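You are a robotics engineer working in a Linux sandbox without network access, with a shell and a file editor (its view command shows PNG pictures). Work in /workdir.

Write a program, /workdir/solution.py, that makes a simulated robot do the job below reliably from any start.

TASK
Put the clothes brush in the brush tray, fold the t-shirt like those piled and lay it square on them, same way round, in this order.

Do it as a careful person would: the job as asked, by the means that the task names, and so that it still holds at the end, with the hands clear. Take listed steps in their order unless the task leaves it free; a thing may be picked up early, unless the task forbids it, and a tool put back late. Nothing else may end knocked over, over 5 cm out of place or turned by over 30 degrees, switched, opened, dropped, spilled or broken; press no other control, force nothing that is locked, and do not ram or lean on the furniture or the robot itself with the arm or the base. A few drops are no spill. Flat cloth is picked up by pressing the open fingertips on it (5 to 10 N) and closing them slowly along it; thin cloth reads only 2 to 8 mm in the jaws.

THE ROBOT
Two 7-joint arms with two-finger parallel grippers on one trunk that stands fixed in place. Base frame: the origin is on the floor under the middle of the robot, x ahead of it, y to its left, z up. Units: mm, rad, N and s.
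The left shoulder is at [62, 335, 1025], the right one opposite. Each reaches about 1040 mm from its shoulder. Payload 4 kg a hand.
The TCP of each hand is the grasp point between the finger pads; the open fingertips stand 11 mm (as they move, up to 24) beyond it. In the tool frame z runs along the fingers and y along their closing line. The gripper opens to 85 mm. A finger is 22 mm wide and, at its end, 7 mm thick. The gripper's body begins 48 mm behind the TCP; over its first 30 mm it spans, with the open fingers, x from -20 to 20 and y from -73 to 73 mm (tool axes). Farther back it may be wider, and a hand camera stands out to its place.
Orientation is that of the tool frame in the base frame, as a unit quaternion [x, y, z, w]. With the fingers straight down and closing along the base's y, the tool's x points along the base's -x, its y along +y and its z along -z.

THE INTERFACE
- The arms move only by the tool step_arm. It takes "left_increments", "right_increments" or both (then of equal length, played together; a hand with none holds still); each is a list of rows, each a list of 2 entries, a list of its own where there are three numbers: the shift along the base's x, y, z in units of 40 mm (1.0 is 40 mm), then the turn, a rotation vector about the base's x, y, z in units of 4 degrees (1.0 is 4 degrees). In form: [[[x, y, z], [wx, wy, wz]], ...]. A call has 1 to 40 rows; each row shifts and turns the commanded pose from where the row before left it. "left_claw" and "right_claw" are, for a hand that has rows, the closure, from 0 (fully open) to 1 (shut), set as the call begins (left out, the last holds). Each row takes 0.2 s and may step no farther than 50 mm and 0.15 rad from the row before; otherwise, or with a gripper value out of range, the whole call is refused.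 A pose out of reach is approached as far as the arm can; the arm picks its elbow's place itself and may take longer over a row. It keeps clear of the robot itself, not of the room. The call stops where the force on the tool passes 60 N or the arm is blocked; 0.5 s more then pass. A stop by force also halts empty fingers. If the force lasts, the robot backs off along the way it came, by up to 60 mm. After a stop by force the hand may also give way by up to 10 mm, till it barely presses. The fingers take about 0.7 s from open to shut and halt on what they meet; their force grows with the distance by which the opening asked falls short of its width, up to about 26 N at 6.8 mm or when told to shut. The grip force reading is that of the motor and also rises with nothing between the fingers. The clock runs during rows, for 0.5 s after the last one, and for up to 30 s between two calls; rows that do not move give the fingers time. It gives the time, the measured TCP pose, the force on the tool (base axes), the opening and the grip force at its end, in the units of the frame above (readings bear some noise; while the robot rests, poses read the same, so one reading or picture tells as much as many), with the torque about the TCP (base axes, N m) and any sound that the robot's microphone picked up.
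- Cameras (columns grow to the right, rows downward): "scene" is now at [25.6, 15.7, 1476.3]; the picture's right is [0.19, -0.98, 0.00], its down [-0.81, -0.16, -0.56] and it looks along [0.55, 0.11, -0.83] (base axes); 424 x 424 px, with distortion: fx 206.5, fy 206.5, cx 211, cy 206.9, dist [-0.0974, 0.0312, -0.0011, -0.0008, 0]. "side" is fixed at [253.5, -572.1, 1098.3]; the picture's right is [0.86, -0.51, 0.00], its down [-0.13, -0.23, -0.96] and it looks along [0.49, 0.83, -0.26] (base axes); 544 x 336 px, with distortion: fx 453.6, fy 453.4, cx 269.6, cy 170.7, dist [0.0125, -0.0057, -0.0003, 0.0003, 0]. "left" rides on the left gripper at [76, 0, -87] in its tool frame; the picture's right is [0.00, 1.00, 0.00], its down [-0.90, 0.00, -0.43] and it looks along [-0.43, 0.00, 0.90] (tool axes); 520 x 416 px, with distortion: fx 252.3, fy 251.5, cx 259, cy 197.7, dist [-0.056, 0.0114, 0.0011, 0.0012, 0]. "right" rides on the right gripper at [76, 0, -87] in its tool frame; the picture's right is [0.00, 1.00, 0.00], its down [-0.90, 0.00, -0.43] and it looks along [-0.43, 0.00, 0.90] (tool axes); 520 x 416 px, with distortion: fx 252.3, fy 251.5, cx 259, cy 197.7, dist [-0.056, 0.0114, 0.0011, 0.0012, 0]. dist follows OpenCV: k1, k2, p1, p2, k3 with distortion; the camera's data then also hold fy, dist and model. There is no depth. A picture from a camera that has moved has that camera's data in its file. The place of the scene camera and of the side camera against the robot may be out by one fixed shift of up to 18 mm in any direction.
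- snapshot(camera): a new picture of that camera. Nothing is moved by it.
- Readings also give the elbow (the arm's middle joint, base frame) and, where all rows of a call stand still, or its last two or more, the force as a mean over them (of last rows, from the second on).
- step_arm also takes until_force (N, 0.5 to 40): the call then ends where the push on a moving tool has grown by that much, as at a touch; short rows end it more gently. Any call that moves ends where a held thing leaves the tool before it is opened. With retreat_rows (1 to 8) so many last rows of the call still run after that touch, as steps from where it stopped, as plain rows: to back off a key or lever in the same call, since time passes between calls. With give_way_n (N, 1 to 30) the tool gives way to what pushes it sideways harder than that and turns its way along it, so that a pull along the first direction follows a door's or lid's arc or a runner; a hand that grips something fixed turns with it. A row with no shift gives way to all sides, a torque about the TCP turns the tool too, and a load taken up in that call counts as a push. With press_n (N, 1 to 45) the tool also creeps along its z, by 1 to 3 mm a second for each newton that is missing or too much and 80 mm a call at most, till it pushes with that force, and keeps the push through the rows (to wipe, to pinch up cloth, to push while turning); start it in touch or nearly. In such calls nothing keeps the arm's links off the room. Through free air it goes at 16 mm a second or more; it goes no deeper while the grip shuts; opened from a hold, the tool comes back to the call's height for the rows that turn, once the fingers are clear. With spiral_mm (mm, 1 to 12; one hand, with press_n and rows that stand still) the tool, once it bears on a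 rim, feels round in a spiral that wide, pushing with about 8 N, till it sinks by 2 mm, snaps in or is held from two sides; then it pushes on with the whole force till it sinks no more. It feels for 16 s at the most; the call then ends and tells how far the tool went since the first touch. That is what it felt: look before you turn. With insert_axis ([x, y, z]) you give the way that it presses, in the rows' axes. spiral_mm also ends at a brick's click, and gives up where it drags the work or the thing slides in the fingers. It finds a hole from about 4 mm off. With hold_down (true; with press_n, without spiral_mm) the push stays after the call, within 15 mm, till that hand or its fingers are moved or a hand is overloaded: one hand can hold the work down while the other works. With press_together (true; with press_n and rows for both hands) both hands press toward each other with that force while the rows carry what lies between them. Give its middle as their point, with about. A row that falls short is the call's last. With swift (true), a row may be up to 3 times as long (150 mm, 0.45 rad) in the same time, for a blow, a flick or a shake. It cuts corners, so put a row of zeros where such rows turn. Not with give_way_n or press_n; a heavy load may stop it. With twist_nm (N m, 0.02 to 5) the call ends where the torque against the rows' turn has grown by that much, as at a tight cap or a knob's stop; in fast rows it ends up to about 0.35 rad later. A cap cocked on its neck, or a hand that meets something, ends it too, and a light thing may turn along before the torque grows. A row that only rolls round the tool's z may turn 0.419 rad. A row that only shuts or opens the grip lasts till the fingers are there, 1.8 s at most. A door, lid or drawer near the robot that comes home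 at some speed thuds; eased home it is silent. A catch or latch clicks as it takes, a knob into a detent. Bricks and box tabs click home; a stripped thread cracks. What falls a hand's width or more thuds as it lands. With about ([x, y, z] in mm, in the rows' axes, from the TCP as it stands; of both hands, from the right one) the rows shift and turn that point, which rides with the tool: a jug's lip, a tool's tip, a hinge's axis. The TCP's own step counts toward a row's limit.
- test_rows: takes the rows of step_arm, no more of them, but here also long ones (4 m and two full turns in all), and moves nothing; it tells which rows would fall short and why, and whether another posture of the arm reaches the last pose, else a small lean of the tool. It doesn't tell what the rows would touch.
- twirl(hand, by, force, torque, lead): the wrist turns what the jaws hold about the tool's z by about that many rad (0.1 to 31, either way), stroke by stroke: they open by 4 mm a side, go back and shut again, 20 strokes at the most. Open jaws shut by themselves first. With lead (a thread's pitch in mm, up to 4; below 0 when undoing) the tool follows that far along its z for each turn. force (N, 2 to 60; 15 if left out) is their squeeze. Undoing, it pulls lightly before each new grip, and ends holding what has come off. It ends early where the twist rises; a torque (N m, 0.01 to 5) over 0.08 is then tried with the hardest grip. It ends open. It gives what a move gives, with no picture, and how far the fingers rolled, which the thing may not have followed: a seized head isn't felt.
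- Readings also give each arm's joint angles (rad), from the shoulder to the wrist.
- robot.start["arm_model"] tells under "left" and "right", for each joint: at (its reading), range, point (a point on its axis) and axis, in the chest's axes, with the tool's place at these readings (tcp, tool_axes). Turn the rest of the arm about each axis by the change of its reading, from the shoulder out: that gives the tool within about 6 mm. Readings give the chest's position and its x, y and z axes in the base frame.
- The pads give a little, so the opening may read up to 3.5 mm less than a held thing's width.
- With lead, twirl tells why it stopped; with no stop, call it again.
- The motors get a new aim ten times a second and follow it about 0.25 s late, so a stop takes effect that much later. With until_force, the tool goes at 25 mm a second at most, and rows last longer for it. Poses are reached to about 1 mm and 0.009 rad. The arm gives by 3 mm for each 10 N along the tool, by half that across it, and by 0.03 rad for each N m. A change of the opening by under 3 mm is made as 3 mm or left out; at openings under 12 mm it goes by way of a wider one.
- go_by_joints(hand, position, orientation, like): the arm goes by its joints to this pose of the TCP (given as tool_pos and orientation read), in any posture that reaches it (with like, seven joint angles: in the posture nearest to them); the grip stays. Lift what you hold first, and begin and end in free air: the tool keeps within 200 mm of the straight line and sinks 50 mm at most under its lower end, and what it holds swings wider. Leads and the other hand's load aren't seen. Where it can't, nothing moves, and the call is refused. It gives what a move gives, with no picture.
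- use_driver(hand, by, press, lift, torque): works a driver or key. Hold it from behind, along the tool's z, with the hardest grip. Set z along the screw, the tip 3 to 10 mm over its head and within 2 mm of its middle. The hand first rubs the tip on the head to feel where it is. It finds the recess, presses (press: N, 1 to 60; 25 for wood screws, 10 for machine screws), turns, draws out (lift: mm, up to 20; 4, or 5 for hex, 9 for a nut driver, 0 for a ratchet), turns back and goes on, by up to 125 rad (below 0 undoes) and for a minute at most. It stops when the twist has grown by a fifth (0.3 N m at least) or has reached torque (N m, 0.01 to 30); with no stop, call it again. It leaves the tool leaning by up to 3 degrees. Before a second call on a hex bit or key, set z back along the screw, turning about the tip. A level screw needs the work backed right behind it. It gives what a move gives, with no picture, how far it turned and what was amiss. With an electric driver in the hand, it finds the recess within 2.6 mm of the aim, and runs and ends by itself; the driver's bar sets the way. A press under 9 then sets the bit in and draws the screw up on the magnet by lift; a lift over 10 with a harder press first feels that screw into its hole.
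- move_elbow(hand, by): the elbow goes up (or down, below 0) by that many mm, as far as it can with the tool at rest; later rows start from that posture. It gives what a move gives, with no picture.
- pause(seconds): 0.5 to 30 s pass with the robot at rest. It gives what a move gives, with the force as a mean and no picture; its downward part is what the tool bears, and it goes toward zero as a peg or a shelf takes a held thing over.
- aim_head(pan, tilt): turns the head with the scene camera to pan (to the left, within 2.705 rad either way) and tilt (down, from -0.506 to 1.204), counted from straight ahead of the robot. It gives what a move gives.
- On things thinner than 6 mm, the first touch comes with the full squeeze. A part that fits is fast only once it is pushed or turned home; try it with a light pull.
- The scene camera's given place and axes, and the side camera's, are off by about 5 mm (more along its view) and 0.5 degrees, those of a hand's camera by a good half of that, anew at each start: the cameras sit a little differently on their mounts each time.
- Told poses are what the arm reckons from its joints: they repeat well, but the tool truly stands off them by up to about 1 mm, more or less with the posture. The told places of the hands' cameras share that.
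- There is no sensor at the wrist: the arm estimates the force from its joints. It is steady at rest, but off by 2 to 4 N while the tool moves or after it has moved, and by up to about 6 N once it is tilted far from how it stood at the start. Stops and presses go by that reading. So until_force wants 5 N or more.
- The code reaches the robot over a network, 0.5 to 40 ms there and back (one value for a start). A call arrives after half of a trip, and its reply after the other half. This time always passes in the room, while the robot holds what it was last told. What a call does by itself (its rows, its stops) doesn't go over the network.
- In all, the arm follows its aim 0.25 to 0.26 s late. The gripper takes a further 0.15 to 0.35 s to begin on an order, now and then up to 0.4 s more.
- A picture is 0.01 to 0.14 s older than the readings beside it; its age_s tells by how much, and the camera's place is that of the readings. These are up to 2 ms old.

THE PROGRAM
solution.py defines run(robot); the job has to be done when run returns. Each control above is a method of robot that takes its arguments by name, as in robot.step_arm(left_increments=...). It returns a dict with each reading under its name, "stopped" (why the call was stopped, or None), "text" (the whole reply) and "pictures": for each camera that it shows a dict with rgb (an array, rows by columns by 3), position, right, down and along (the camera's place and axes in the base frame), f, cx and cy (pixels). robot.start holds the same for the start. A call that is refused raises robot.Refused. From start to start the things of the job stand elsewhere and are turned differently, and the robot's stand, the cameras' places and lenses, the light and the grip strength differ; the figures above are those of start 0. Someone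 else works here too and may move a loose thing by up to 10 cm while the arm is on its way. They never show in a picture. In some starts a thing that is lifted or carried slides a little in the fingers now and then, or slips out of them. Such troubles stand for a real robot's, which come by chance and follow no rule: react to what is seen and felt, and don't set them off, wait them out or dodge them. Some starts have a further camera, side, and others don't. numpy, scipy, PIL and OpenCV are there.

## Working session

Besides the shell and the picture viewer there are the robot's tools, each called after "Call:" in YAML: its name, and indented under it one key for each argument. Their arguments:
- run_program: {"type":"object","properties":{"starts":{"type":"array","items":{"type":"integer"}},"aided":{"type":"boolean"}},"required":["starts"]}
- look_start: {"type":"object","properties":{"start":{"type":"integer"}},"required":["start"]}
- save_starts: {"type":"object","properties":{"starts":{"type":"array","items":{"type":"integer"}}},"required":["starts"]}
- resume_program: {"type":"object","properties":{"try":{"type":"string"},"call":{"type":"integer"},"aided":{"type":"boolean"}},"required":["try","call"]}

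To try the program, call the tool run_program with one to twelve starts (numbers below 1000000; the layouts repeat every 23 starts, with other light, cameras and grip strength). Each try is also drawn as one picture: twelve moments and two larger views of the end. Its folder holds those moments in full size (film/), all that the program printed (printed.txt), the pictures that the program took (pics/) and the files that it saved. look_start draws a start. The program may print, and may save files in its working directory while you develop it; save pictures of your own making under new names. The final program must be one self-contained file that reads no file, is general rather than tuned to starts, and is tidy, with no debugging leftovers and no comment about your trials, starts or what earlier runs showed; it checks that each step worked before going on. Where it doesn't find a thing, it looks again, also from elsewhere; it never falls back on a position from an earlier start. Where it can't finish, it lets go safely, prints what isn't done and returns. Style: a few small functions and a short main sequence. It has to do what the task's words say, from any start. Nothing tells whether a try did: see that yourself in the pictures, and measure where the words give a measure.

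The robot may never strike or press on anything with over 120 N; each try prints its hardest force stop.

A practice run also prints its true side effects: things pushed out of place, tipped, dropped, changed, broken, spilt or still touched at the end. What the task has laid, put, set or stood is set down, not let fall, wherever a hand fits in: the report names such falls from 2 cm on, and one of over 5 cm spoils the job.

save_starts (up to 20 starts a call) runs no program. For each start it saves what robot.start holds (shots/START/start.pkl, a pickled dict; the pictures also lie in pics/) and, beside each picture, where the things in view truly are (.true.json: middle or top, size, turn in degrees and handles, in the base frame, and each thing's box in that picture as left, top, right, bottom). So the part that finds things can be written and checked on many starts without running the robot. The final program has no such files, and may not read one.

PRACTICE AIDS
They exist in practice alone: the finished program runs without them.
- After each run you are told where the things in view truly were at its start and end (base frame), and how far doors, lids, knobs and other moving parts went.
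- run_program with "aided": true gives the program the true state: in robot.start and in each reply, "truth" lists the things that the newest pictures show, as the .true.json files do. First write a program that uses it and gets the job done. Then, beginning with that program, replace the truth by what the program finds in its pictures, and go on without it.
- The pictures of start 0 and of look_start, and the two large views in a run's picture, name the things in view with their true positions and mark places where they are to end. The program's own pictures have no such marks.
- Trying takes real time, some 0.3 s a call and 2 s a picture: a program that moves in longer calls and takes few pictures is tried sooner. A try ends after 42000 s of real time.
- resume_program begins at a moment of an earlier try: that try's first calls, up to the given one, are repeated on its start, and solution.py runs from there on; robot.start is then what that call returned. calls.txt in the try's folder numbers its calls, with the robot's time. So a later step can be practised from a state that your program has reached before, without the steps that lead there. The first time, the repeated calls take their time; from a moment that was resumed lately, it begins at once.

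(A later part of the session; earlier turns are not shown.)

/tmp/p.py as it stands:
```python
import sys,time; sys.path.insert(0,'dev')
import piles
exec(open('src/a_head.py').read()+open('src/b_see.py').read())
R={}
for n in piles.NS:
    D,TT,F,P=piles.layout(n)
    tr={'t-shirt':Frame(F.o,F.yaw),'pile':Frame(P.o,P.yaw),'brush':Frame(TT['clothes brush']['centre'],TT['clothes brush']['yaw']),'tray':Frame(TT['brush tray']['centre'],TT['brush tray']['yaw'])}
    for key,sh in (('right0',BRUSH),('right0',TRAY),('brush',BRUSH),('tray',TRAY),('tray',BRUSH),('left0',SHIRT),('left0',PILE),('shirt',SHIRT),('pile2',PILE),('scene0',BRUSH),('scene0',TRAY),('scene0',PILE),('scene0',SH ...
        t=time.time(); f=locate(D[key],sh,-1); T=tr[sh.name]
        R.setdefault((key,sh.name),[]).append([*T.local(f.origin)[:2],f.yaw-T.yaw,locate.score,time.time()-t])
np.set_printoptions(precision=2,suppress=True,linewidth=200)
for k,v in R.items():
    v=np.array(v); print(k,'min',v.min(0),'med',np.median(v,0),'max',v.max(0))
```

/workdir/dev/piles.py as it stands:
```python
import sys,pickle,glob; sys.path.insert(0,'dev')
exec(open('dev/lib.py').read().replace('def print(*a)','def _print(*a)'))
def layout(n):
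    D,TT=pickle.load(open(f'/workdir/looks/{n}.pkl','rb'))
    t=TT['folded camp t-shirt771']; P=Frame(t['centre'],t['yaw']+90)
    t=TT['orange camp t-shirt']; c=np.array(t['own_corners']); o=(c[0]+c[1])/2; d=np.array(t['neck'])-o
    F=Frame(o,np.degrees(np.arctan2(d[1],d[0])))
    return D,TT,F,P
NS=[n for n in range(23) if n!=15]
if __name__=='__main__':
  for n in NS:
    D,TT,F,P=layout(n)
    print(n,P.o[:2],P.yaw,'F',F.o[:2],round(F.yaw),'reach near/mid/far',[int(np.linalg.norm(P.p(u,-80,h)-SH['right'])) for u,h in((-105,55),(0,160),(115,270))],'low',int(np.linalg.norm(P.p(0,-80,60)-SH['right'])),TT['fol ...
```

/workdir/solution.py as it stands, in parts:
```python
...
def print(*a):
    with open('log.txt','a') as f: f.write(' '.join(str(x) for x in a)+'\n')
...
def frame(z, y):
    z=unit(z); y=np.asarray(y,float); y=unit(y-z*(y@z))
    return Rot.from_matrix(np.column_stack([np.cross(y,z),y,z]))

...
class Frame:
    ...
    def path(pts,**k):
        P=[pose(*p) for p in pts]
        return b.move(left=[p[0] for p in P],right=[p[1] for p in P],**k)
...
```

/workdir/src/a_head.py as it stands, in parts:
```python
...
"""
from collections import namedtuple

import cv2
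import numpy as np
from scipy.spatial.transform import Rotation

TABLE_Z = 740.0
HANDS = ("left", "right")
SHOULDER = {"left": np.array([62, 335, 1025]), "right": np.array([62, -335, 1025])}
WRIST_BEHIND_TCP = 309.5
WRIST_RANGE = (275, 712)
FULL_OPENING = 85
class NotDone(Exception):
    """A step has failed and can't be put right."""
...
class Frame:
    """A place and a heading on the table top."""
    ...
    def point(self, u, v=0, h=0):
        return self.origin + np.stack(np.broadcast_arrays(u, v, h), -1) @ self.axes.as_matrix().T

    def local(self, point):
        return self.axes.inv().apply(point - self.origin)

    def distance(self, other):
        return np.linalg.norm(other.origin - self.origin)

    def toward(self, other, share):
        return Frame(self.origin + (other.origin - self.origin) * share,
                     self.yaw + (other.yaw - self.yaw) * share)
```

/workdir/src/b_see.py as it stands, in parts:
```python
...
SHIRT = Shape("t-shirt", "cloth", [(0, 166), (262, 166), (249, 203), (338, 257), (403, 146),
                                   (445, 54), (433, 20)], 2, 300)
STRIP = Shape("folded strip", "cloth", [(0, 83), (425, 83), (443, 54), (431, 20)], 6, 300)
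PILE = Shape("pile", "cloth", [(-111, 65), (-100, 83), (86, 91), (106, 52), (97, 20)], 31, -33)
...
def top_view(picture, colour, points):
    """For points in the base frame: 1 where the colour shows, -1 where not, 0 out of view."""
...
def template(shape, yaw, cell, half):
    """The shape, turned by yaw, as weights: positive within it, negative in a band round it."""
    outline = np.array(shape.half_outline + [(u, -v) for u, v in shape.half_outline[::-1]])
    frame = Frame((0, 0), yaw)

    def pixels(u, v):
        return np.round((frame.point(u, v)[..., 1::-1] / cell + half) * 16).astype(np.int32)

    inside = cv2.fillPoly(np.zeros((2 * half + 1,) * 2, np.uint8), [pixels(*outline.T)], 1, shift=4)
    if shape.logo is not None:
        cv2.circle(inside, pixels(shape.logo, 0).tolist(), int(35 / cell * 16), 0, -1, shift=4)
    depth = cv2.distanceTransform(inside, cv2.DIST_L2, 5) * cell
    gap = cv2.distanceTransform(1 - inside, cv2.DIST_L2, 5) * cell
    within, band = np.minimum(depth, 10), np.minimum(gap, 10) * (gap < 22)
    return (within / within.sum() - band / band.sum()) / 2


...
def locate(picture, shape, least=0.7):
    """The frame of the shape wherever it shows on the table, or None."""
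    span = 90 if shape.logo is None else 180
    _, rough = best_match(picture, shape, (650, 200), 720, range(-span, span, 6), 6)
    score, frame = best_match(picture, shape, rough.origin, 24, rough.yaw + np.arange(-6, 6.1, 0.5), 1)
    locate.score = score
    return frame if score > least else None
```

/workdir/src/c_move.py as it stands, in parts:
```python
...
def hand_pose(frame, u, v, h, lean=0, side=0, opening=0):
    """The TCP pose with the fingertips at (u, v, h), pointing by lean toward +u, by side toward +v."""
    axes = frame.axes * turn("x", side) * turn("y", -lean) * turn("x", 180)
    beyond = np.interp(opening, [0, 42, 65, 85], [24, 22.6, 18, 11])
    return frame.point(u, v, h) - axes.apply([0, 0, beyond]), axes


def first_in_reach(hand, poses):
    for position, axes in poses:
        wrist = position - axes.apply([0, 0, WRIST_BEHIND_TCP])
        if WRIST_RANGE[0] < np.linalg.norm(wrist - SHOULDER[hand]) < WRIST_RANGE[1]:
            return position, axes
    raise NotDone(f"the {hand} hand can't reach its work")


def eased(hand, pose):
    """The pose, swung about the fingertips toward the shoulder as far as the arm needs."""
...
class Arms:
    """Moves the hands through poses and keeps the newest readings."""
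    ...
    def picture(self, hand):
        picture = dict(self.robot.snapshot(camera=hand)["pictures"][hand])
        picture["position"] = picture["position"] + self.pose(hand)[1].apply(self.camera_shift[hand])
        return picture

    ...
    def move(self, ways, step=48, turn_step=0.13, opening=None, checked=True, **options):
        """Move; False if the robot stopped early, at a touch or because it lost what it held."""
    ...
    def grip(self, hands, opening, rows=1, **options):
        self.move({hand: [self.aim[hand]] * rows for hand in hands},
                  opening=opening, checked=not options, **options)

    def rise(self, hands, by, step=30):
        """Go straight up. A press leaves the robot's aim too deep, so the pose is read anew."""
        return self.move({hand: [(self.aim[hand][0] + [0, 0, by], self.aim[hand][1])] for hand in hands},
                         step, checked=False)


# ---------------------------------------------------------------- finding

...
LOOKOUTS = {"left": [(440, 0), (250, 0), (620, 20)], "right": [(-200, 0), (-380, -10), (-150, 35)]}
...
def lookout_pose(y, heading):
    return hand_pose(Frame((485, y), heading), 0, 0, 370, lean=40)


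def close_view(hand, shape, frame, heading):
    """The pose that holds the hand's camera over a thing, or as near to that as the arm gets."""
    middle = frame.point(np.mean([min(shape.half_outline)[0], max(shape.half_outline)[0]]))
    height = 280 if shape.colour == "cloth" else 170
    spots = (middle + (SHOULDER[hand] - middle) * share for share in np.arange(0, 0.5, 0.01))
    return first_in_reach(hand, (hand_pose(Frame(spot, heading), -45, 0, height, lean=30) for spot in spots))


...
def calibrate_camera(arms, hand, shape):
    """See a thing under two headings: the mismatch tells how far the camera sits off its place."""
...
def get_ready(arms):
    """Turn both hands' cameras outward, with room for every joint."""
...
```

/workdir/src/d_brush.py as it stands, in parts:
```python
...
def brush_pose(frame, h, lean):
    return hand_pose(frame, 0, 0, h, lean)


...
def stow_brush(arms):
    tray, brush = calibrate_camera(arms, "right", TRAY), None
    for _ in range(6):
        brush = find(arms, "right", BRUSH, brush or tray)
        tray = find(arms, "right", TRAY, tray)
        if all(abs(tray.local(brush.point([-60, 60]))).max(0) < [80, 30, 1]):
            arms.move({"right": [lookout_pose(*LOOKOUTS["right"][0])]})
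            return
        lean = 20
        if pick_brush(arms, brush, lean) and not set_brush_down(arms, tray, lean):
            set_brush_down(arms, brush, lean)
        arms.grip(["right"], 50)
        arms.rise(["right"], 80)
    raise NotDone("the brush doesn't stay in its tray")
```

```bash
cd /workdir; python3 - <<'E'
s=open('src/c_move.py').read()
s=s.replace('''def first_in_reach(hand, poses):
    for position, axes in poses:
        wrist = position - axes.apply([0, 0, WRIST_BEHIND_TCP])
        if WRIST_RANGE[0] < np.linalg.norm(wrist - SHOULDER[hand]) < WRIST_RANGE[1]:
            return position, axes
''','''def in_reach(hand, pose):
    wrist = pose[0] - pose[1].apply([0, 0, WRIST_BEHIND_TCP])
    return WRIST_RANGE[0] < np.linalg.norm(wrist - SHOULDER[hand]) < WRIST_RANGE[1]


def first_in_reach(hand, poses):
    for pose in poses:
        if in_reach(hand, pose):
            return pose
''')
open('src/c_move.py','w').write(s)
s=open('src/d_brush.py').read()
s=s.replace('''        lean = 20
''','''        lean = next((a for a in range(15, 45)
                     if all(in_reach("right", brush_pose(f, 90, a)) for f in (brush, tray))), 45)
''')
open('src/d_brush.py','w').write(s)
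E
cat > src/e_shirt.py <<'E'
# ---------------------------------------------------------------- the t-shirt

SIDE_FOLD = 84      # from the shirt's middle line to each side fold
HALF_FOLD = 224     # from the hem to the cross fold
# The hands' way as they lay the hanging shirt down: v, h, side, and the upper hand's lead in v and h.
SIDE_LAY = [(-45, 335, -22), (85, 194, 0, -14, 14), (72, 128, 10, -9), (16, 58), (-52, 12)]
# The hand's way as it draws the hanging strip onto the pile from behind: u, h.
PILE_LAY = [(110, 195), (75, 180), (30, 135), (-15, 100), (-74, 60)]


def holds_cloth(arms, hands):
    return all(1 < arms.opening(hand) < 20 for hand in hands)


def carry(arms, ways, step, turn_step=0.13):
    if not (arms.move(ways, step, turn_step) and holds_cloth(arms, ways)):
        raise NotDone("the t-shirt has left the fingers or caught on something")


def on_side_fold(frames, places):
    """Ways for both hands along a line of the shirt, the left at the shoulder, the right at the hem."""
    def poses(frame, v, h, side=0, lead_v=0, lead_h=0):
        return (eased("left", hand_pose(frame, 391, v + lead_v, h + lead_h + 3, 44, side)),
                eased("right", hand_pose(frame, 35, v, h + 2.5, 35, side)))
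    return dict(zip(HANDS, zip(*(poses(frame, *place) for frame, place in zip(frames, places)))))


def pinch_side(arms):
    """Take the open shirt up at both ends of its right side fold; returns its frame."""
    shirt = None
    for _ in range(4):
        shirt = find(arms, "left", SHIRT, shirt)
        arms.move(on_side_fold([shirt], [(-SIDE_FOLD, 150)]))
        seen = locate(arms.picture("right"), SHIRT, least=0.5)
        if seen and seen.distance(shirt) < 15:
            arms.move(on_side_fold([shirt], [(-SIDE_FOLD, 40)]), opening=42)
            arms.move(on_side_fold([shirt], [(-SIDE_FOLD, 5)]), step=20)
            arms.grip(HANDS, 0, rows=2, press_n=7)
            arms.move(on_side_fold([shirt], [(-SIDE_FOLD, 60)]), step=30, checked=False)
            if holds_cloth(arms, HANDS):
                return shirt
            arms.move(on_side_fold([shirt], [(-SIDE_FOLD, 8)]), step=20)
            arms.grip(HANDS, 42)
            arms.move(on_side_fold([shirt], [(-SIDE_FOLD, 150)]))
        arms.move({"right": [lookout_pose(*LOOKOUTS["right"][0])]})
    raise NotDone("the t-shirt can't be picked up")


def fold_sides(arms):
    """Let the shirt hang from one side fold and lay it down so that both sides come under it."""
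    shirt = pinch_side(arms)
    middle = Frame(shirt.point(165), shirt.yaw + 62)
    strip = Frame(middle.point(-HALF_FOLD), middle.yaw)
    shares = np.arange(1, 9) / 8
    carry(arms, on_side_fold([shirt.toward(strip, k) for k in shares],
                             [(40 * k - SIDE_FOLD, 60 + 295 * k, -24 * k) for k in shares]), step=48)
    carry(arms, on_side_fold(repeat(strip), SIDE_LAY), step=28)
    arms.grip(HANDS, 25)
    edge = SIDE_LAY[-1][0]
    arms.move(on_side_fold(repeat(strip), [(edge - 27, 20, -5), (edge - 42, 120, -20)]), step=30)
    arms.move({"left": [close_view("left", STRIP, strip, strip.yaw)],
               "right": [hand_pose(Frame((530, -150), 65), 0, 0, 215, lean=80)]}, opening=FULL_OPENING)
    return strip


def on_cross_fold(point, yaw, h, tilt=0):
    """The left hand's pose on a level cross fold of a strip heading yaw, tilted about that fold."""
    tilts = sorted(range(95), key=lambda t: abs(t - tilt))
    return first_in_reach("left", (hand_pose(Frame(point, yaw - 90), 0, 0, h, side=t) for t in tilts))


def pinch_middle(arms, strip):
    """Take the strip up through all its layers where it is to be folded across; returns its frame."""
    for _ in range(3):
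        strip = find(arms, "left", STRIP, strip)
        above = partial(on_cross_fold, strip.point(HALF_FOLD), strip.yaw)
        arms.move({"left": [above(100), above(35)]})
        position, axes = above(8)
        arms.move({"left": [(position + axes.apply([0, 0, 13]), axes)]}, step=15)
        for opening in (64, 42, 0):
            arms.grip(["left"], opening, rows=1 if opening else 2, press_n=7)
        arms.move({"left": [above(50)]}, step=25, checked=False)
        if holds_cloth(arms, ["left"]):
            return strip
        arms.grip(["left"], FULL_OPENING)
        arms.rise(["left"], 50)
    raise NotDone("the t-shirt can't be picked up for its cross fold")


def fold_onto_pile(arms, strip, pile):
    """Let the strip hang double, draw it onto the pile from behind and let go at the near edge."""
    fold = pinch_middle(arms, strip).point(HALF_FOLD)
    carry(arms, {"left": [on_cross_fold(fold, strip.yaw, 200)]}, step=25)
    carry(arms, {"left": [on_cross_fold(fold, pile.yaw, 200)]}, step=25, turn_step=0.08)

    def over_pile(u, h, tilt=50, v=0):
        return on_cross_fold(pile.point(u, v), pile.yaw, h, tilt)

    u, v, _ = pile.local(fold)
    carry(arms, {"left": [over_pile(max(u + 40, 150), 195, v=0.85 * v)] + [over_pile(175, 195)] * 4},
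          step=26, turn_step=0.09)
    carry(arms, {"left": [over_pile(*place) for place in PILE_LAY[:-1]]}, step=22)
    carry(arms, {"left": [over_pile(*PILE_LAY[-1])]}, step=22)
    position, axes = arms.aim["left"]
    arms.move({"left": [(position + axes.apply([0, -20, 0]), axes)] * 3}, step=6, opening=55)
    arms.move({"left": [over_pile(-120, 118, 38), over_pile(-100, 220, 15)]}, step=35)


def smooth_top(arms, pile):
    """Stroke the chest outward from its middle with the opening fingers."""
    lean = next((a for a in range(60) if in_reach("left", hand_pose(pile, 50, 0, 130, a))), 60)
    arms.move({"left": [hand_pose(pile, 50, 0, h, lean) for h in (130, 70, 55)]}, step=30, opening=24)
    for opening in (45, 65, 85):
        arms.move({"left": [hand_pose(pile, 50, 0, 55, lean, opening=opening)] * 2}, opening=opening)
    arms.move({"left": [hand_pose(pile, 50, 0, 130, lean)]}, step=30)


def check_pile(arms, pile):
    arms.move({"left": [close_view("left", PILE, pile, pile.yaw)]})
    top = locate(arms.picture("left"), PILE)
    if not top or top.distance(pile) > 20 or abs(top.yaw - pile.yaw) > 10:
        raise NotDone("the t-shirt doesn't lie square on the pile")


E
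cat > src/f_main.py <<'E'
# ---------------------------------------------------------------- the job

def let_go(arms):
    """Set down whatever is held, open the hands and lift them clear."""
    holding = [hand for hand in HANDS if arms.reading[f"{hand}_grip_force"] > 3 and arms.opening(hand) > 1]
    if holding:
        drop = min(arms.aim[hand][0][2] for hand in holding) - TABLE_Z - 35
        arms.rise(holding, -max(drop, 0), step=10, until_force=6)
        arms.grip(holding, 55)
    for hand in HANDS:
        arms.rise([hand], max(TABLE_Z + 220 - arms.aim[hand][0][2], 0))


def run(robot):
    arms = Arms(robot)
    try:
        get_ready(arms)
        stow_brush(arms)
        pile = calibrate_camera(arms, "left", PILE)
        strip = fold_sides(arms)
        pile = find(arms, "left", PILE, pile)
        fold_onto_pile(arms, strip, pile)
        smooth_top(arms, pile)
        check_pile(arms, pile)
    except (NotDone, robot.Refused) as trouble:
        print(f"Not done: {trouble}")
        with suppress(NotDone, robot.Refused):
            let_go(arms)
E
python3 - <<'E'
import os; os.chdir('/workdir')
s=open('src/a_head.py').read()
s=s.replace("from collections import namedtuple\n","from collections import namedtuple\nfrom contextlib import suppress\nfrom functools import partial\nfrom itertools import repeat\n")
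open('src/a_head.py','w').write(s)
s=open('src/c_move.py').read()
s=s.replace("def rise(self, hands, by, step=30):","def rise(self, hands, by, step=30, **options):").replace("step, checked=False)\n\n\n# ---","step, checked=False, **options)\n\n\n# ---")
open('src/c_move.py','w').write(s)
s=open('src/b_see.py').read()
s=s.replace("    locate.score = score\n","")
open('src/b_see.py','w').write(s)
E
cat > dev/wrap.py <<'E'


# ======== dev wrapper
import time as _t, sys as _s
_T0=_t.time(); _G={}
def log(*a):
    with open('log.txt','a') as f: f.write(' '.join(str(x) for x in a)+'\n')
class _Robot:
    def __init__(s,r): s._r=r; s.start=r.start; s.Refused=r.Refused; s.note(r.start)
    def note(s,L):
        for t in L.get('truth',[]):
            if t['name']=='clothes brush': _G['brush']=Frame(t['centre'],t['yaw'])
            if t['name']=='brush tray': _G['tray']=Frame(t.get('centre',t.get('top')),t['yaw'])
            if t['name'].startswith('folded') and t['centre'][2]>760: _G['pile']=Frame(t['centre'],t['yaw']+90)
            if 'own_corners' in t:
                c=np.array(t['own_corners']); o=(c[0]+c[1])/2; d=np.array(t['neck'])-o; _G['t-shirt']=_G['folded strip']=Frame(o,np.degrees(np.arctan2(d[1],d[0]))); _G['cloth']=t
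    def __getattr__(s,name):
        def call(**k):
            f=_s._getframe(1); tag=[]
            while f and f.f_code.co_name!='run':
                if f.f_code.co_name not in('move','carry'): tag.append(f.f_code.co_name)
                f=f.f_back
            if _G.get('dry') and 'press_n' in k: del k['press_n']
            try: L=getattr(s._r,name)(**k)
            except s.Refused as e: log('REFUSED',name,e); raise
            s.note(L)
            if name=='snapshot':
                log('snap',k['camera'],*tag[:3]); _G['pic']=L['pictures'][k['camera']]
                if 'cloth' in _G and 'pile' in _G and _G['cloth']['lies_open']<0.9:
                    t=_G['cloth']; log('   truth',*[(q,np.round(_G['pile'].local(np.array(t[q]))).astype(int).tolist()) for q in ('own_corners','neck','centre')],t['top_z'],t['lies_open'])
                return L
            hs=[h for h in HANDS if h+'_increments' in k or k.get('hand')==h]
            log('/'.join(tag[:2]),'t=%.1f'%L['time'],'wall=%d'%(_t.time()-_T0),(L['stopped'] or '')[:90],*[f"| {h[0]} {L[h+'_tool_pos']} F{L[h+'_ft_force']} w{L[h+'_grip_width']} g{L[h+'_grip_force']} q{np.round(L[h+'_joint angles'],1).tolist()}" for h in hs])
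            if 'short' in L['text']: log(L['text'][:400])
            return L
        return call
_bm=best_match
def best_match(picture,shape,centre,reach,yaws,cell):
    sc,f=_bm(picture,shape,centre,reach,yaws,cell)
    if cell==1:
        T=_G.get(shape.name)
        log('  see',shape.name,round(sc,2),f.origin[:2].round(),round(f.yaw,1),*(['err',T.local(f.origin)[:2].round(1),round(f.yaw-T.yaw,1)] if T else []))
        if shape.name=='folded strip' and sc>0.6:
            us=np.arange(-30,480); vs=np.arange(-130,131); m=top_view(picture,'cloth',f.point(us[:,None],vs,6))>0
            E={u:(int(vs[m[u+30]].max()),int(vs[m[u+30]].min())) for u in (20,80,150,220,280,340,390) if m[u+30].any()}
            W=~m[295:365,75:185]
            log('  STRIP w',[a-b for a,b in E.values()],'mid',[(a+b)/2 for a,b in E.values()],'u',us[m.sum(1)>80][0],us[m.sum(1)>5][-1],'logo',round(np.nonzero(W)[1].mean()-55,1),*(['flaps',f.local(np.array(_G['cloth']['own_corners']+[_G['cloth']['neck']])).round().astype(int).tolist(),_G['cloth']['top_z']] if 'cloth' in _G else []))
    return sc,f
_fp=fold_onto_pile
def fold_onto_pile(arms,strip,pile):
    log('pile',pile.origin,pile.yaw); log('shift',arms.camera_shift); return _fp(arms,strip,pile)
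def dry():
    """keep the hands off the cloth"""
    global holds_cloth,on_side_fold,on_cross_fold,find,smooth_top
    _G['dry']=True; holds_cloth=lambda *a:True
    a,b,c=on_side_fold,on_cross_fold,find
    on_side_fold=lambda F,P:a(F,[(p[0],max(p[1],45),*p[2:]) for p in P])
    on_cross_fold=lambda p,y,h,tilt=0:b(p,y,max(h,90 if tilt else 45),tilt)
    def find(arms,hand,shape,near=None):
        if shape is not STRIP: return c(arms,hand,shape,near)
        arms.move({hand:[close_view(hand,shape,near,near.yaw)]}); return near
    smooth_top=lambda *a:None
_run=run
_FS={206.5:0,182.0:1,190.5:2,223.4:3,227.8:4,195.1:5,205.0:6,207.4:7,213.2:8,229.2:9,191.9:10,184.6:11,241.4:12,224.3:13,180.6:14,219.0:15,177.2:17,220.3:18,246.2:19,227.6:20,207.1:21,204.8:22}
def run(robot):
    n=_FS.get(robot.start['pictures']['scene']['f'],-1) if 'scene' in robot.start['pictures'] else -1
    if n==1 and robot.start['left_tool_pos'][0]>520: n=16
    r=_Robot(robot); variant(n); _run(r)
E
cat > dev/mk.sh <<'E'
#!/bin/sh
cd /workdir; if [ -n "$1" ]; then cat src/*.py dev/wrap.py dev/$1 > solution.py; else cat src/*.py > solution.py; fi; python3 -c "import solution"; wc -l solution.py
E
chmod +x dev/mk.sh; echo "def variant(n): dry()" > dev/v_dry.py; dev/mk.sh v_dry.py
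python3 - <<'E'
import sys; sys.path.insert(0,'/workdir')
from solution import *
p,a=on_cross_fold(np.array([600,560,740]),10,60,50); print(a.apply([0,-1,0]))
print(lookout_pose(440,0))
E
```

```text
542 solution.py
[0.63302222 0.1116189  0.76604444]
(array([ 469.57309737,  440.        , 1128.38506663]), Rotation.from_matrix(array([[ 7.66044443e-01, -7.87187789e-17,  6.42787610e-01],
                            [-6.16297582e-33, -1.00000000e+00, -1.22464680e-16],
                            [ 6.42787610e-01,  9.38133875e-17, -7.66044443e-01]])))
```

Call:
run_program:
  starts: [0,22,10,13]
  aided: true

```text
start 0: the program ran to its end; ended at 59 s after 40 calls; force stops 0; side effects: none; picture: runs/022_start0/film.png
truly, at the start (base frame, mm): clothes brush middle [692.0, 77.0, 754.0], turned 13.0 degrees; brush tray top [717.0, -78.0, 744.0], turned 9.0 degrees; orange camp t-shirt middle [704.0, 292.0, 742.0], its own corners (two of the hem, then the upper outer ends) [[441.0, 403.0, 742.0], [515.0, 78.0, 742.0], [872.0, 71.0, 743.0], [760.0, 563.0, 743.0]], the middle of its top edge [901.0, 337.0, 742.0], 100% lying open; folded camp t-shirt middle [538.0, 631.0, 771.0], turned -90.0 degrees; folded camp t-shirt middle [537.0, 620.0, 750.0], turned -92.0 degrees; brush tray middle [717.0, -78.0, 754.0], turned 9.0 degrees
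truly, at the end (base frame, mm): clothes brush middle [717.0, -78.0, 758.0], turned 9.0 degrees; brush tray top [717.0, -78.0, 744.0], turned 9.0 degrees; orange camp t-shirt middle [704.0, 292.0, 742.0], its own corners (two of the hem, then the upper outer ends) [[441.0, 403.0, 742.0], [515.0, 78.0, 742.0], [872.0, 71.0, 743.0], [760.0, 563.0, 743.0]], the middle of its top edge [901.0, 337.0, 742.0], 100% lying open; folded camp t-shirt middle [538.0, 631.0, 771.0], turned -90.0 degrees; folded camp t-shirt middle [537.0, 620.0, 750.0], turned -92.0 degrees
Not done: the tray can't be found

start 22: the program ran to its end; ended at 60 s after 40 calls; force stops 0; side effects: none; picture: runs/022_start22/film.png
truly, at the start (base frame, mm): clothes brush middle [677.0, 38.0, 754.0], turned -9.0 degrees; brush tray top [673.0, -84.0, 744.0], turned 17.0 degrees; orange camp t-shirt middle [719.0, 303.0, 742.0], its own corners (two of the hem, then the upper outer ends) [[454.0, 411.0, 742.0], [532.0, 87.0, 742.0], [889.0, 84.0, 743.0], [771.0, 575.0, 743.0]], the middle of its top edge [916.0, 350.0, 742.0], 100% lying open; brush tray middle [673.0, -84.0, 754.0], turned 17.0 degrees
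truly, at the end (base frame, mm): clothes brush middle [673.0, -82.0, 758.0], turned 17.0 degrees; brush tray top [673.0, -83.0, 744.0], turned 17.0 degrees; orange camp t-shirt middle [719.0, 303.0, 742.0], its own corners (two of the hem, then the upper outer ends) [[454.0, 411.0, 742.0], [532.0, 87.0, 742.0], [889.0, 84.0, 743.0], [771.0, 575.0, 743.0]], the middle of its top edge [916.0, 350.0, 742.0], 100% lying open; brush tray middle [673.0, -83.0, 754.0], turned 17.0 degrees
Not done: the tray can't be found

start 10: the program ran to its end; ended at 62 s after 40 calls; force stops 0; side effects: none; picture: runs/022_start10/film.png
truly, at the start (base frame, mm): clothes brush middle [693.0, 130.0, 754.0], turned -8.0 degrees; brush tray top [665.0, -57.0, 744.0], turned 47.0 degrees; orange camp t-shirt middle [731.0, 349.0, 742.0], its own corners (two of the hem, then the upper outer ends) [[475.0, 475.0, 742.0], [531.0, 147.0, 742.0], [887.0, 120.0, 743.0], [802.0, 617.0, 743.0]], the middle of its top edge [931.0, 383.0, 742.0], 100% lying open; brush tray middle [665.0, -57.0, 754.0], turned 47.0 degrees
truly, at the end (base frame, mm): clothes brush middle [665.0, -55.0, 758.0], turned 48.0 degrees; brush tray top [665.0, -57.0, 744.0], turned 47.0 degrees; orange camp t-shirt middle [731.0, 349.0, 742.0], its own corners (two of the hem, then the upper outer ends) [[475.0, 475.0, 742.0], [531.0, 147.0, 742.0], [887.0, 120.0, 743.0], [802.0, 617.0, 743.0]], the middle of its top edge [931.0, 383.0, 742.0], 100% lying open; brush tray middle [665.0, -57.0, 754.0], turned 47.0 degrees; folded camp t-shirt middle [563.0, 695.0, 771.0], turned -83.0 degrees
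Not done: the tray can't be found

start 13: the program ran to its end; ended at 62 s after 40 calls; force stops 0; side effects: none; picture: runs/022_start13/film.png
truly, at the start (base frame, mm): clothes brush middle [623.0, 0.0, 754.0], turned 11.0 degrees; brush tray top [634.0, -180.0, 744.0], turned -13.0 degrees; orange camp t-shirt middle [735.0, 208.0, 742.0], its own corners (two of the hem, then the upper outer ends) [[488.0, 351.0, 742.0], [521.0, 20.0, 742.0], [874.0, -32.0, 743.0], [825.0, 470.0, 743.0]], the middle of its top edge [937.0, 228.0, 742.0], 100% lying open; brush tray middle [634.0, -180.0, 754.0], turned -13.0 degrees
truly, at the end (base frame, mm): clothes brush middle [634.0, -180.0, 758.0], turned -14.0 degrees; brush tray top [634.0, -180.0, 744.0], turned -13.0 degrees; orange camp t-shirt middle [735.0, 208.0, 742.0], its own corners (two of the hem, then the upper outer ends) [[488.0, 351.0, 742.0], [521.0, 20.0, 742.0], [874.0, -32.0, 743.0], [825.0, 470.0, 743.0]], the middle of its top edge [937.0, 228.0, 742.0], 100% lying open; brush tray middle [634.0, -180.0, 754.0], turned -13.0 degrees
Not done: the tray can't be found
```

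```bash
cd /workdir; cut -c1-200 runs/022_start22/log.txt | head -42; grep -h "get_ready" runs/022_*/log.txt | cut -c1-200; grep -h see runs/022_start13/log.txt
```

```text
get_ready t=9.7 wall=12  | r [469.3, -199.8, 1128.6] F[-0.7, -1.1, -0.9] w85.3 g0.1 q[-0.0, -0.1, -0.5, 1.9, 0.4, 0.7, -0.7]
get_ready t=15.5 wall=21  | l [470.1, 440.0, 1128.1] F[3.3, -3.8, 0.3] w85.3 g0.0 q[0.3, -0.2, 0.6, 2.0, -0.2, 0.7, 0.4]
find/find t=16.2 wall=22  | r [469.5, -199.6, 1128.5] F[-0.9, -0.2, -0.4] w85.3 g0.1 q[-0.0, -0.1, -0.5, 1.9, 0.4, 0.7, -0.7]
snap right picture find find
  see tray 1.0 [673. -85.] 17.5 err [-0.3 -1. ] 0.5
find/find t=18.9 wall=27  | r [618.6, -102.5, 931.6] F[-2.3, -1.4, 0.5] w85.3 g0.1 q[0.1, 0.6, -0.5, 1.7, 0.7, 0.5, -0.7]
snap right picture find find
  see tray 1.0 [673. -84.] 17.0 err [0. 0.] 0.0
calibrate_camera/stow_brush t=21.3 wall=31  | r [626.7, -51.0, 931.5] F[-1.9, -2.0, 1.2] w85.3 g0.1 q[0.7, 0.8, -0.1, 1.3, 0.6, 1.1, -1.6]
snap right picture calibrate_camera stow_brush
  see tray 0.99 [672. -85.] 17.0 err [-1.2 -0.7] 0.0
calibrate_camera/stow_brush t=25.5 wall=38  | r [649.0, -135.1, 931.0] F[-0.3, -0.1, 1.1] w85.3 g0.1 q[-0.4, 0.9, -1.1, 1.4, 0.6, 0.8, 0.5]
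snap right picture calibrate_camera stow_brush
  see tray 1.0 [674. -82.] 17.0 err [1.5 1.6] 0.0
find/find t=27.6 wall=41  | r [619.0, -100.6, 930.6] F[-0.6, -1.4, 1.1] w85.3 g0.0 q[0.1, 0.5, -0.4, 1.7, 0.7, 0.5, -0.7]
snap right picture find find
  see brush 0.98 [675.  35.] -8.5 err [-1.5 -3.3] 0.5
find/find t=29.8 wall=45  | r [619.7, 42.3, 931.5] F[-2.3, -0.2, 0.5] w85.3 g0.0 q[0.7, 0.7, -0.1, 1.3, 0.7, 0.9, -1.3]
snap right picture find find
  see brush 0.99 [676.  39.] -8.5 err [-1.1  0.8] 0.5
find/find t=32.0 wall=49  | r [619.3, -99.3, 930.1] F[0.5, -0.9, 1.3] w85.3 g0.0 q[0.1, 0.6, -0.4, 1.7, 0.7, 0.5, -0.7]
snap right picture find find
  see tray 1.0 [671. -83.] 17.0 err [-1.6  1.5] 0.0
pick_brush/stow_brush t=34.3 wall=52  | r [670.6, 39.7, 853.7] F[-2.1, -1.2, -0.3] w85.3 g0.0 q[0.5, 1.0, -0.3, 0.9, 0.5, 1.1, -1.0]
snap right picture pick_brush stow_brush
  see brush 0.99 [676.  38.] -8.5 err [-1.  -0.2] 0.5
pick_brush/stow_brush t=36.3 wall=56  | r [669.9, 40.8, 818.7] F[-1.9, -1.7, 0.5] w62.4 g0.1 q[0.5, 1.1, -0.3, 0.9, 0.5, 1.1, -1.0]
pick_brush/stow_brush t=38.6 wall=60  | r [670.3, 40.0, 774.0] F[-0.5, -0.3, 1.3] w62.4 g0.0 q[0.5, 1.1, -0.3, 0.9, 0.5, 1.0, -1.0]
grip/pick_brush t=40.4 wall=63  | r [670.1, 39.9, 773.9] F[0.4, -0.2, 1.8] w39.9 g24.7 q[0.5, 1.1, -0.3, 0.9, 0.5, 1.0, -1.0]
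rise/set_brush_down t=41.3 wall=65  | r [669.5, 39.9, 816.2] F[-2.4, -0.1, 0.0] w39.9 g24.7 q[0.5, 1.1, -0.3, 0.9, 0.5, 1.0, -1.0]
set_brush_down/stow_brush t=43.5 wall=70  | r [665.5, -83.3, 815.0] F[-1.6, 0.6, 0.8] w39.9 g24.3 q[0.2, 0.9, -0.5, 1.3, 0.6, 0.8, -0.5]
set_brush_down/stow_brush t=46.1 wall=74 stopped in row 9 (right hand): the force on the tool changed by as much as was asked; the  | r [666.5, -83.3, 777.9] F[-1.1, -0.5, -0.7] w39.9 g24.7 q[0.2, 1.0
grip/stow_brush t=47.3 wall=77  | r [666.5, -83.4, 777.9] F[-0.5, -0.6, -1.1] w50.0 g0.0 q[0.2, 1.0, -0.4, 1.4, 0.6, 0.7, -0.5]
rise/stow_brush t=48.4 wall=79  | r [665.6, -83.7, 857.7] F[-1.3, -1.2, 0.2] w50.0 g0.0 q[0.1, 0.9, -0.5, 1.3, 0.6, 0.8, -0.5]
find/find t=50.4 wall=81  | r [620.1, 46.1, 931.2] F[0.4, -2.0, 0.4] w85.3 g0.0 q[0.9, 0.8, 0.3, 1.3, 0.3, 0.8, -1.0]
snap right picture find find
  see brush 0.99 [672. -80.] 17.0 err [-0.4  2.2] 0.0
find/find t=51.9 wall=84  | r [617.7, -98.2, 931.6] F[-0.6, -2.9, 0.8] w85.3 g0.0 q[0.4, 0.5, -0.1, 1.7, 0.3, 0.4, -0.4]
snap right picture find find
  see brush 0.98 [672. -83.] 17.0 err [-1.2 -0.7] 0.0
find/find t=53.5 wall=86  | r [617.0, -100.2, 932.0] F[-0.6, -2.3, 0.4] w85.3 g0.1 q[0.4, 0.5, -0.1, 1.7, 0.3, 0.4, -0.4]
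snap right picture find find
get_ready t=9.7 wall=13  | r [469.5, -200.2, 1128.4] F[0.2, 0.4, 0.5] w85.2 g0.2 q[-0.0, -0.1, -0.5, 1.9, 0.4, 0.7, -0.7]
get_ready t=19.6 wall=29  | l [469.1, 439.7, 1128.3] F[2.6, 0.4, 1.9] w85.2 g0.1 q[0.3, -0.2, 0.6, 2.0, -0.1, 0.7, 0.4]
get_ready t=9.5 wall=12  | r [469.1, -199.5, 1128.4] F[-3.0, 1.0, -0.6] w85.2 g0.0 q[0.0, -0.1, -0.4, 1.9, 0.4, 0.7, -0.7]
get_ready t=15.9 wall=22  | l [469.6, 439.7, 1128.5] F[0.4, -0.5, -2.6] w85.2 g0.0 q[0.3, -0.2, 0.6, 2.0, -0.2, 0.7, 0.4]
get_ready t=9.9 wall=10  | r [469.5, -200.0, 1128.6] F[-2.4, 0.3, -2.3] w85.1 g0.0 q[-0.0, -0.1, -0.5, 1.9, 0.3, 0.7, -0.7]
get_ready t=17.4 wall=20  | l [469.8, 440.2, 1128.2] F[-0.2, -2.8, 1.3] w85.1 g0.1 q[0.3, -0.2, 0.6, 2.0, -0.2, 0.7, 0.4]
get_ready t=9.7 wall=12  | r [469.3, -199.8, 1128.6] F[-0.7, -1.1, -0.9] w85.3 g0.1 q[-0.0, -0.1, -0.5, 1.9, 0.4, 0.7, -0.7]
get_ready t=15.5 wall=21  | l [470.1, 440.0, 1128.1] F[3.3, -3.8, 0.3] w85.3 g0.0 q[0.3, -0.2, 0.6, 2.0, -0.2, 0.7, 0.4]
  see tray 1.0 [ 630. -174.] -13.0 err [-5.2  4.9] 0.0
  see tray 0.99 [ 631. -175.] -13.0 err [-4.   4.2] 0.0
  see tray 0.99 [ 634. -175.] -13.0 err [-1.1  4.9] 0.0
  see tray 0.99 [ 629. -182.] -13.0 err [-4.4 -3.1] 0.0
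  see brush 0.89 [631.   1.] 9.0 err [ 8.  -0.5] -2.0
  see brush 0.97 [623.   0.] 12.0 err [0. 0.] 1.0
  see tray 0.99 [ 634. -181.] -13.0 err [ 0.2 -1. ] 0.0
  see brush 0.98 [624.  -1.] 11.0 err [ 0.8 -1.2] 0.0
  see brush 0.99 [ 635. -184.] -13.0 err [ 1.9 -3.6] 1.0
  see brush 0.99 [ 634. -183.] -13.5 err [ 0.7 -2.9] 0.5
  see tray 0.58 [ 634. -180.] -13.0 err [0. 0.] 0.0
  see tray 0.57 [ 633. -178.] -13.0 err [-1.4  1.7] 0.0
  see tray 0.54 [ 633. -178.] -13.0 err [-1.4  1.7] 0.0
  see tray 0.56 [ 634. -179.] -13.0 err [-0.2  1. ] 0.0
```

```bash
cd /workdir; python3 - <<'E'
s=open('src/b_see.py').read()
s=s.replace('''    depth = cv2.distanceTransform(inside, cv2.DIST_L2, 5) * cell
    gap = cv2.distanceTransform(1 - inside, cv2.DIST_L2, 5) * cell
    within, band = np.minimum(depth, 10), np.minimum(gap, 10) * (gap < 22)
    return (within / within.sum() - band / band.sum()) / 2
''','''    distances = (cv2.distanceTransform(side, cv2.DIST_L2, 5) * cell for side in (inside, 1 - inside))
    inner, outer = (np.minimum(distance, 10) * (distance < 22) for distance in distances)
    return (inner / inner.sum() - outer / outer.sum()) / 2
''').replace('"""The shape, turned by yaw, as weights: positive within it, negative in a band round it."""','"""The outline, turned by yaw, as weights: positive just inside it, negative just outside."""')
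open('src/b_see.py','w').write(s)
E
sed -i "s#open('src/b_see.py').read())#open('src/b_see.py').read().replace('    return frame if score','    locate.score=score\\\\n    return frame if score'))#" /tmp/p.py; python3 /tmp/p.py; dev/mk.sh v_dry.py
```

```text
('right0', 'brush') min [ -6.86 -11.31  -3.5    0.9    0.08] med [-1.85 -0.74 -0.25  0.98  0.09] max [5.89 5.26 2.   0.99 0.1 ]
('right0', 'tray') min [-5.33 -3.9  -1.    0.99  0.12] med [-0.44  1.08  0.    0.99  0.13] max [6.59 7.18 0.5  0.99 0.16]
('brush', 'brush') min [-4.95 -3.   -2.5   0.95  0.08] med [-0.73  0.    0.    0.99  0.09] max [4.99 6.17 1.   1.   0.11]
('tray', 'tray') min [-4.34 -3.01 -1.    0.98  0.12] med [-0.33  0.16  0.    0.99  0.13] max [5.09 7.36 1.   1.   0.16]
('tray', 'brush') min [ -5.37 -19.62 -93.     0.27   0.08] med [ 0.26 -3.94  0.    0.96  0.09] max [44.94  3.33 10.    0.98  0.1 ]
('left0', 't-shirt') min [-3.4  -1.29 -0.72  0.92  0.8 ] med [ 0.89  2.52 -0.11  0.94  0.89] max [6.63 8.87 0.58 0.97 1.08]
('left0', 'pile') min [-6.79 -3.16 -3.    0.76  0.18] med [-2.37  1.   -0.75  0.91  0.21] max [3.13 7.62 1.5  0.94 0.24]
('shirt', 't-shirt') min [-3.45 -5.77 -0.6   0.88  0.77] med [0.85 0.21 0.06 0.92 0.94] max [6.48 6.42 1.08 0.94 1.14]
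('pile2', 'pile') min [-3.98 -1.66 -1.    0.92  0.18] med [-1.17  0.87  0.    0.94  0.21] max [3.13 5.4  1.5  0.94 0.24]
('scene0', 'brush') min [ -40.64  -14.49 -107.      0.77    0.08] med [ 1.62  0.52 -0.25  0.93  0.09] max [ 24.16 597.46   4.     0.96   0.12]
('scene0', 'tray') min [ -5.89 -19.95  -3.     0.65   0.11] med [ 5.89  0.8  -0.5   0.79  0.13] max [20.84 21.89  5.5   0.95  0.15]
('scene0', 'pile') min [-17.95 -13.51 -95.5    0.63   0.17] med [-0.53  6.38 -1.    0.67  0.2 ] max [16.73 40.18  3.    0.75  0.24]
('scene0', 't-shirt') min [ -8.06 -13.35  -0.57   0.92   0.8 ] med [7.65 1.41 0.28 0.95 0.91] max [33.38 22.85  0.89  0.96  1.09]
('pile2', 'brush') min [-627.79  163.15 -104.5     0.2     0.09] med [101.36 662.41 -72.75   0.2    0.09] max [626.05 970.85  86.5    0.2    0.11]
('pile2', 'tray') min [-730.12  276.65 -113.5     0.17    0.12] med [-233.88  654.06  -69.5     0.17    0.13] max [580.94 951.08  96.5    0.38   0.16]
('right0', 'pile') min [-317.64 -527.24 -206.      0.45    0.19] med [ -43.9  -465.95 -174.25    0.46    0.2 ] max [ 127.4  -314.42  198.5     0.5     0.25]
541 solution.py
```

Call:
run_program:
  starts: [0,22,10,19,18,14]
  aided: true

```text
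start 0: the program ran to its end; ended at 143 s after 76 calls; force stops 0; side effects: none; picture: runs/023_start0/film.png
truly, at the start (base frame, mm): clothes brush middle [692.0, 77.0, 754.0], turned 13.0 degrees; brush tray top [717.0, -78.0, 744.0], turned 9.0 degrees; orange camp t-shirt middle [704.0, 292.0, 742.0], its own corners (two of the hem, then the upper outer ends) [[441.0, 403.0, 742.0], [515.0, 78.0, 742.0], [872.0, 71.0, 743.0], [760.0, 563.0, 743.0]], the middle of its top edge [901.0, 337.0, 742.0], 100% lying open; folded camp t-shirt middle [538.0, 631.0, 771.0], turned -90.0 degrees; folded camp t-shirt middle [537.0, 620.0, 750.0], turned -92.0 degrees; brush tray middle [717.0, -78.0, 754.0], turned 9.0 degrees
truly, at the end (base frame, mm): clothes brush middle [717.0, -77.0, 758.0], turned 8.0 degrees; brush tray top [717.0, -78.0, 744.0], turned 9.0 degrees; orange camp t-shirt middle [704.0, 292.0, 742.0], its own corners (two of the hem, then the upper outer ends) [[441.0, 403.0, 742.0], [515.0, 78.0, 742.0], [872.0, 71.0, 743.0], [760.0, 563.0, 743.0]], the middle of its top edge [901.0, 337.0, 742.0], 100% lying open; folded camp t-shirt middle [538.0, 631.0, 771.0], turned -90.0 degrees; folded camp t-shirt middle [537.0, 620.0, 750.0], turned -92.0 degrees; brush tray middle [717.0, -78.0, 754.0], turned 9.0 degrees

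start 22: the program ran to its end; ended at 134 s after 74 calls; force stops 0; side effects: none; picture: runs/023_start22/film.png
truly, at the start (base frame, mm): clothes brush middle [677.0, 38.0, 754.0], turned -9.0 degrees; brush tray top [673.0, -84.0, 744.0], turned 17.0 degrees; orange camp t-shirt middle [719.0, 303.0, 742.0], its own corners (two of the hem, then the upper outer ends) [[454.0, 411.0, 742.0], [532.0, 87.0, 742.0], [889.0, 84.0, 743.0], [771.0, 575.0, 743.0]], the middle of its top edge [916.0, 350.0, 742.0], 100% lying open; brush tray middle [673.0, -84.0, 754.0], turned 17.0 degrees
truly, at the end (base frame, mm): clothes brush middle [674.0, -83.0, 758.0], turned 17.0 degrees; brush tray top [673.0, -84.0, 744.0], turned 17.0 degrees; orange camp t-shirt middle [719.0, 303.0, 742.0], its own corners (two of the hem, then the upper outer ends) [[454.0, 411.0, 742.0], [532.0, 87.0, 742.0], [889.0, 84.0, 743.0], [771.0, 575.0, 743.0]], the middle of its top edge [916.0, 350.0, 742.0], 100% lying open; brush tray middle [673.0, -84.0, 754.0], turned 17.0 degrees; folded camp t-shirt middle [591.0, 711.0, 771.0], turned -79.0 degrees; folded camp t-shirt middle [592.0, 699.0, 750.0], turned -82.0 degrees

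start 10: the program ran to its end; ended at 140 s after 74 calls; force stops 0; side effects: none; picture: runs/023_start10/film.png
truly, at the start (base frame, mm): clothes brush middle [693.0, 130.0, 754.0], turned -8.0 degrees; brush tray top [665.0, -57.0, 744.0], turned 47.0 degrees; orange camp t-shirt middle [731.0, 349.0, 742.0], its own corners (two of the hem, then the upper outer ends) [[475.0, 475.0, 742.0], [531.0, 147.0, 742.0], [887.0, 120.0, 743.0], [802.0, 617.0, 743.0]], the middle of its top edge [931.0, 383.0, 742.0], 100% lying open; brush tray middle [665.0, -57.0, 754.0], turned 47.0 degrees
truly, at the end (base frame, mm): clothes brush middle [663.0, -59.0, 758.0], turned 47.0 degrees; brush tray top [665.0, -57.0, 744.0], turned 47.0 degrees; orange camp t-shirt middle [731.0, 349.0, 742.0], its own corners (two of the hem, then the upper outer ends) [[475.0, 475.0, 742.0], [531.0, 147.0, 742.0], [887.0, 120.0, 743.0], [802.0, 617.0, 743.0]], the middle of its top edge [931.0, 383.0, 742.0], 100% lying open; folded camp t-shirt middle [563.0, 695.0, 771.0], turned -83.0 degrees; brush tray middle [665.0, -57.0, 754.0], turned 47.0 degrees; folded camp t-shirt middle [563.0, 684.0, 750.0], turned -86.0 degrees

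start 19: the program ran to its end; ended at 137 s after 76 calls; force stops 0; side effects: none; picture: runs/023_start19/film.png
truly, at the start (base frame, mm): clothes brush middle [664.0, -68.0, 754.0], turned 7.0 degrees; brush tray top [720.0, -276.0, 744.0], turned -30.0 degrees; orange camp t-shirt middle [744.0, 150.0, 742.0], its own corners (two of the hem, then the upper outer ends) [[491.0, 281.0, 742.0], [539.0, -48.0, 742.0], [894.0, -84.0, 743.0], [822.0, 416.0, 743.0]], the middle of its top edge [945.0, 179.0, 742.0], 100% lying open; brush tray middle [720.0, -276.0, 754.0], turned -30.0 degrees
truly, at the end (base frame, mm): clothes brush middle [720.0, -277.0, 758.0], turned -31.0 degrees; brush tray top [720.0, -276.0, 744.0], turned -30.0 degrees; orange camp t-shirt middle [744.0, 150.0, 742.0], its own corners (two of the hem, then the upper outer ends) [[491.0, 281.0, 742.0], [539.0, -48.0, 742.0], [894.0, -84.0, 743.0], [822.0, 416.0, 743.0]], the middle of its top edge [945.0, 179.0, 742.0], 100% lying open; folded camp t-shirt middle [682.0, 546.0, 771.0], turned -58.0 degrees; folded camp t-shirt middle [685.0, 538.0, 750.0], turned -61.0 degrees; brush tray middle [720.0, -276.0, 754.0], turned -30.0 degrees

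start 18: the program ran to its end; ended at 164 s after 91 calls; force stops 0; side effects: none; picture: runs/023_start18/film.png
truly, at the start (base frame, mm): clothes brush middle [625.0, -28.0, 754.0], turned -8.0 degrees; brush tray top [631.0, -175.0, 744.0], turned 39.0 degrees; orange camp t-shirt middle [767.0, 203.0, 742.0], its own corners (two of the hem, then the upper outer ends) [[536.0, 369.0, 742.0], [535.0, 36.0, 742.0], [882.0, -50.0, 743.0], [882.0, 455.0, 743.0]], the middle of its top edge [970.0, 203.0, 742.0], 100% lying open; brush tray middle [631.0, -175.0, 754.0], turned 39.0 degrees
truly, at the end (base frame, mm): clothes brush middle [633.0, -175.0, 758.0], turned 39.0 degrees; brush tray top [631.0, -175.0, 744.0], turned 39.0 degrees; orange camp t-shirt middle [767.0, 203.0, 742.0], its own corners (two of the hem, then the upper outer ends) [[536.0, 369.0, 742.0], [535.0, 36.0, 742.0], [882.0, -50.0, 743.0], [882.0, 455.0, 743.0]], the middle of its top edge [970.0, 203.0, 742.0], 100% lying open; brush tray middle [631.0, -175.0, 754.0], turned 39.0 degrees; folded camp t-shirt middle [690.0, 614.0, 771.0], turned -111.0 degrees; folded camp t-shirt middle [685.0, 611.0, 750.0], turned -114.0 degrees

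start 14: the program ran to its end; ended at 84 s after 50 calls; force stops 0; side effects: none; picture: runs/023_start14/film.png
truly, at the start (base frame, mm): clothes brush middle [688.0, -88.0, 754.0], turned 13.0 degrees; brush tray top [720.0, -232.0, 744.0], turned -34.0 degrees; orange camp t-shirt middle [760.0, 140.0, 742.0], its own corners (two of the hem, then the upper outer ends) [[531.0, 310.0, 742.0], [526.0, -23.0, 742.0], [871.0, -114.0, 743.0], [879.0, 391.0, 743.0]], the middle of its top edge [963.0, 137.0, 742.0], 100% lying open; brush tray middle [720.0, -232.0, 754.0], turned -34.0 degrees; folded camp t-shirt middle [658.0, 522.0, 771.0], turned -86.0 degrees; folded camp t-shirt middle [660.0, 517.0, 750.0], turned -88.0 degrees
truly, at the end (base frame, mm): clothes brush middle [722.0, -233.0, 758.0], turned -34.0 degrees; brush tray top [720.0, -232.0, 744.0], turned -34.0 degrees; orange camp t-shirt middle [760.0, 140.0, 742.0], its own corners (two of the hem, then the upper outer ends) [[531.0, 310.0, 742.0], [526.0, -23.0, 742.0], [871.0, -114.0, 743.0], [879.0, 391.0, 743.0]], the middle of its top edge [963.0, 137.0, 742.0], 100% lying open; brush tray middle [720.0, -232.0, 754.0], turned -34.0 degrees
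Not done: an arm fell short of its pose
```

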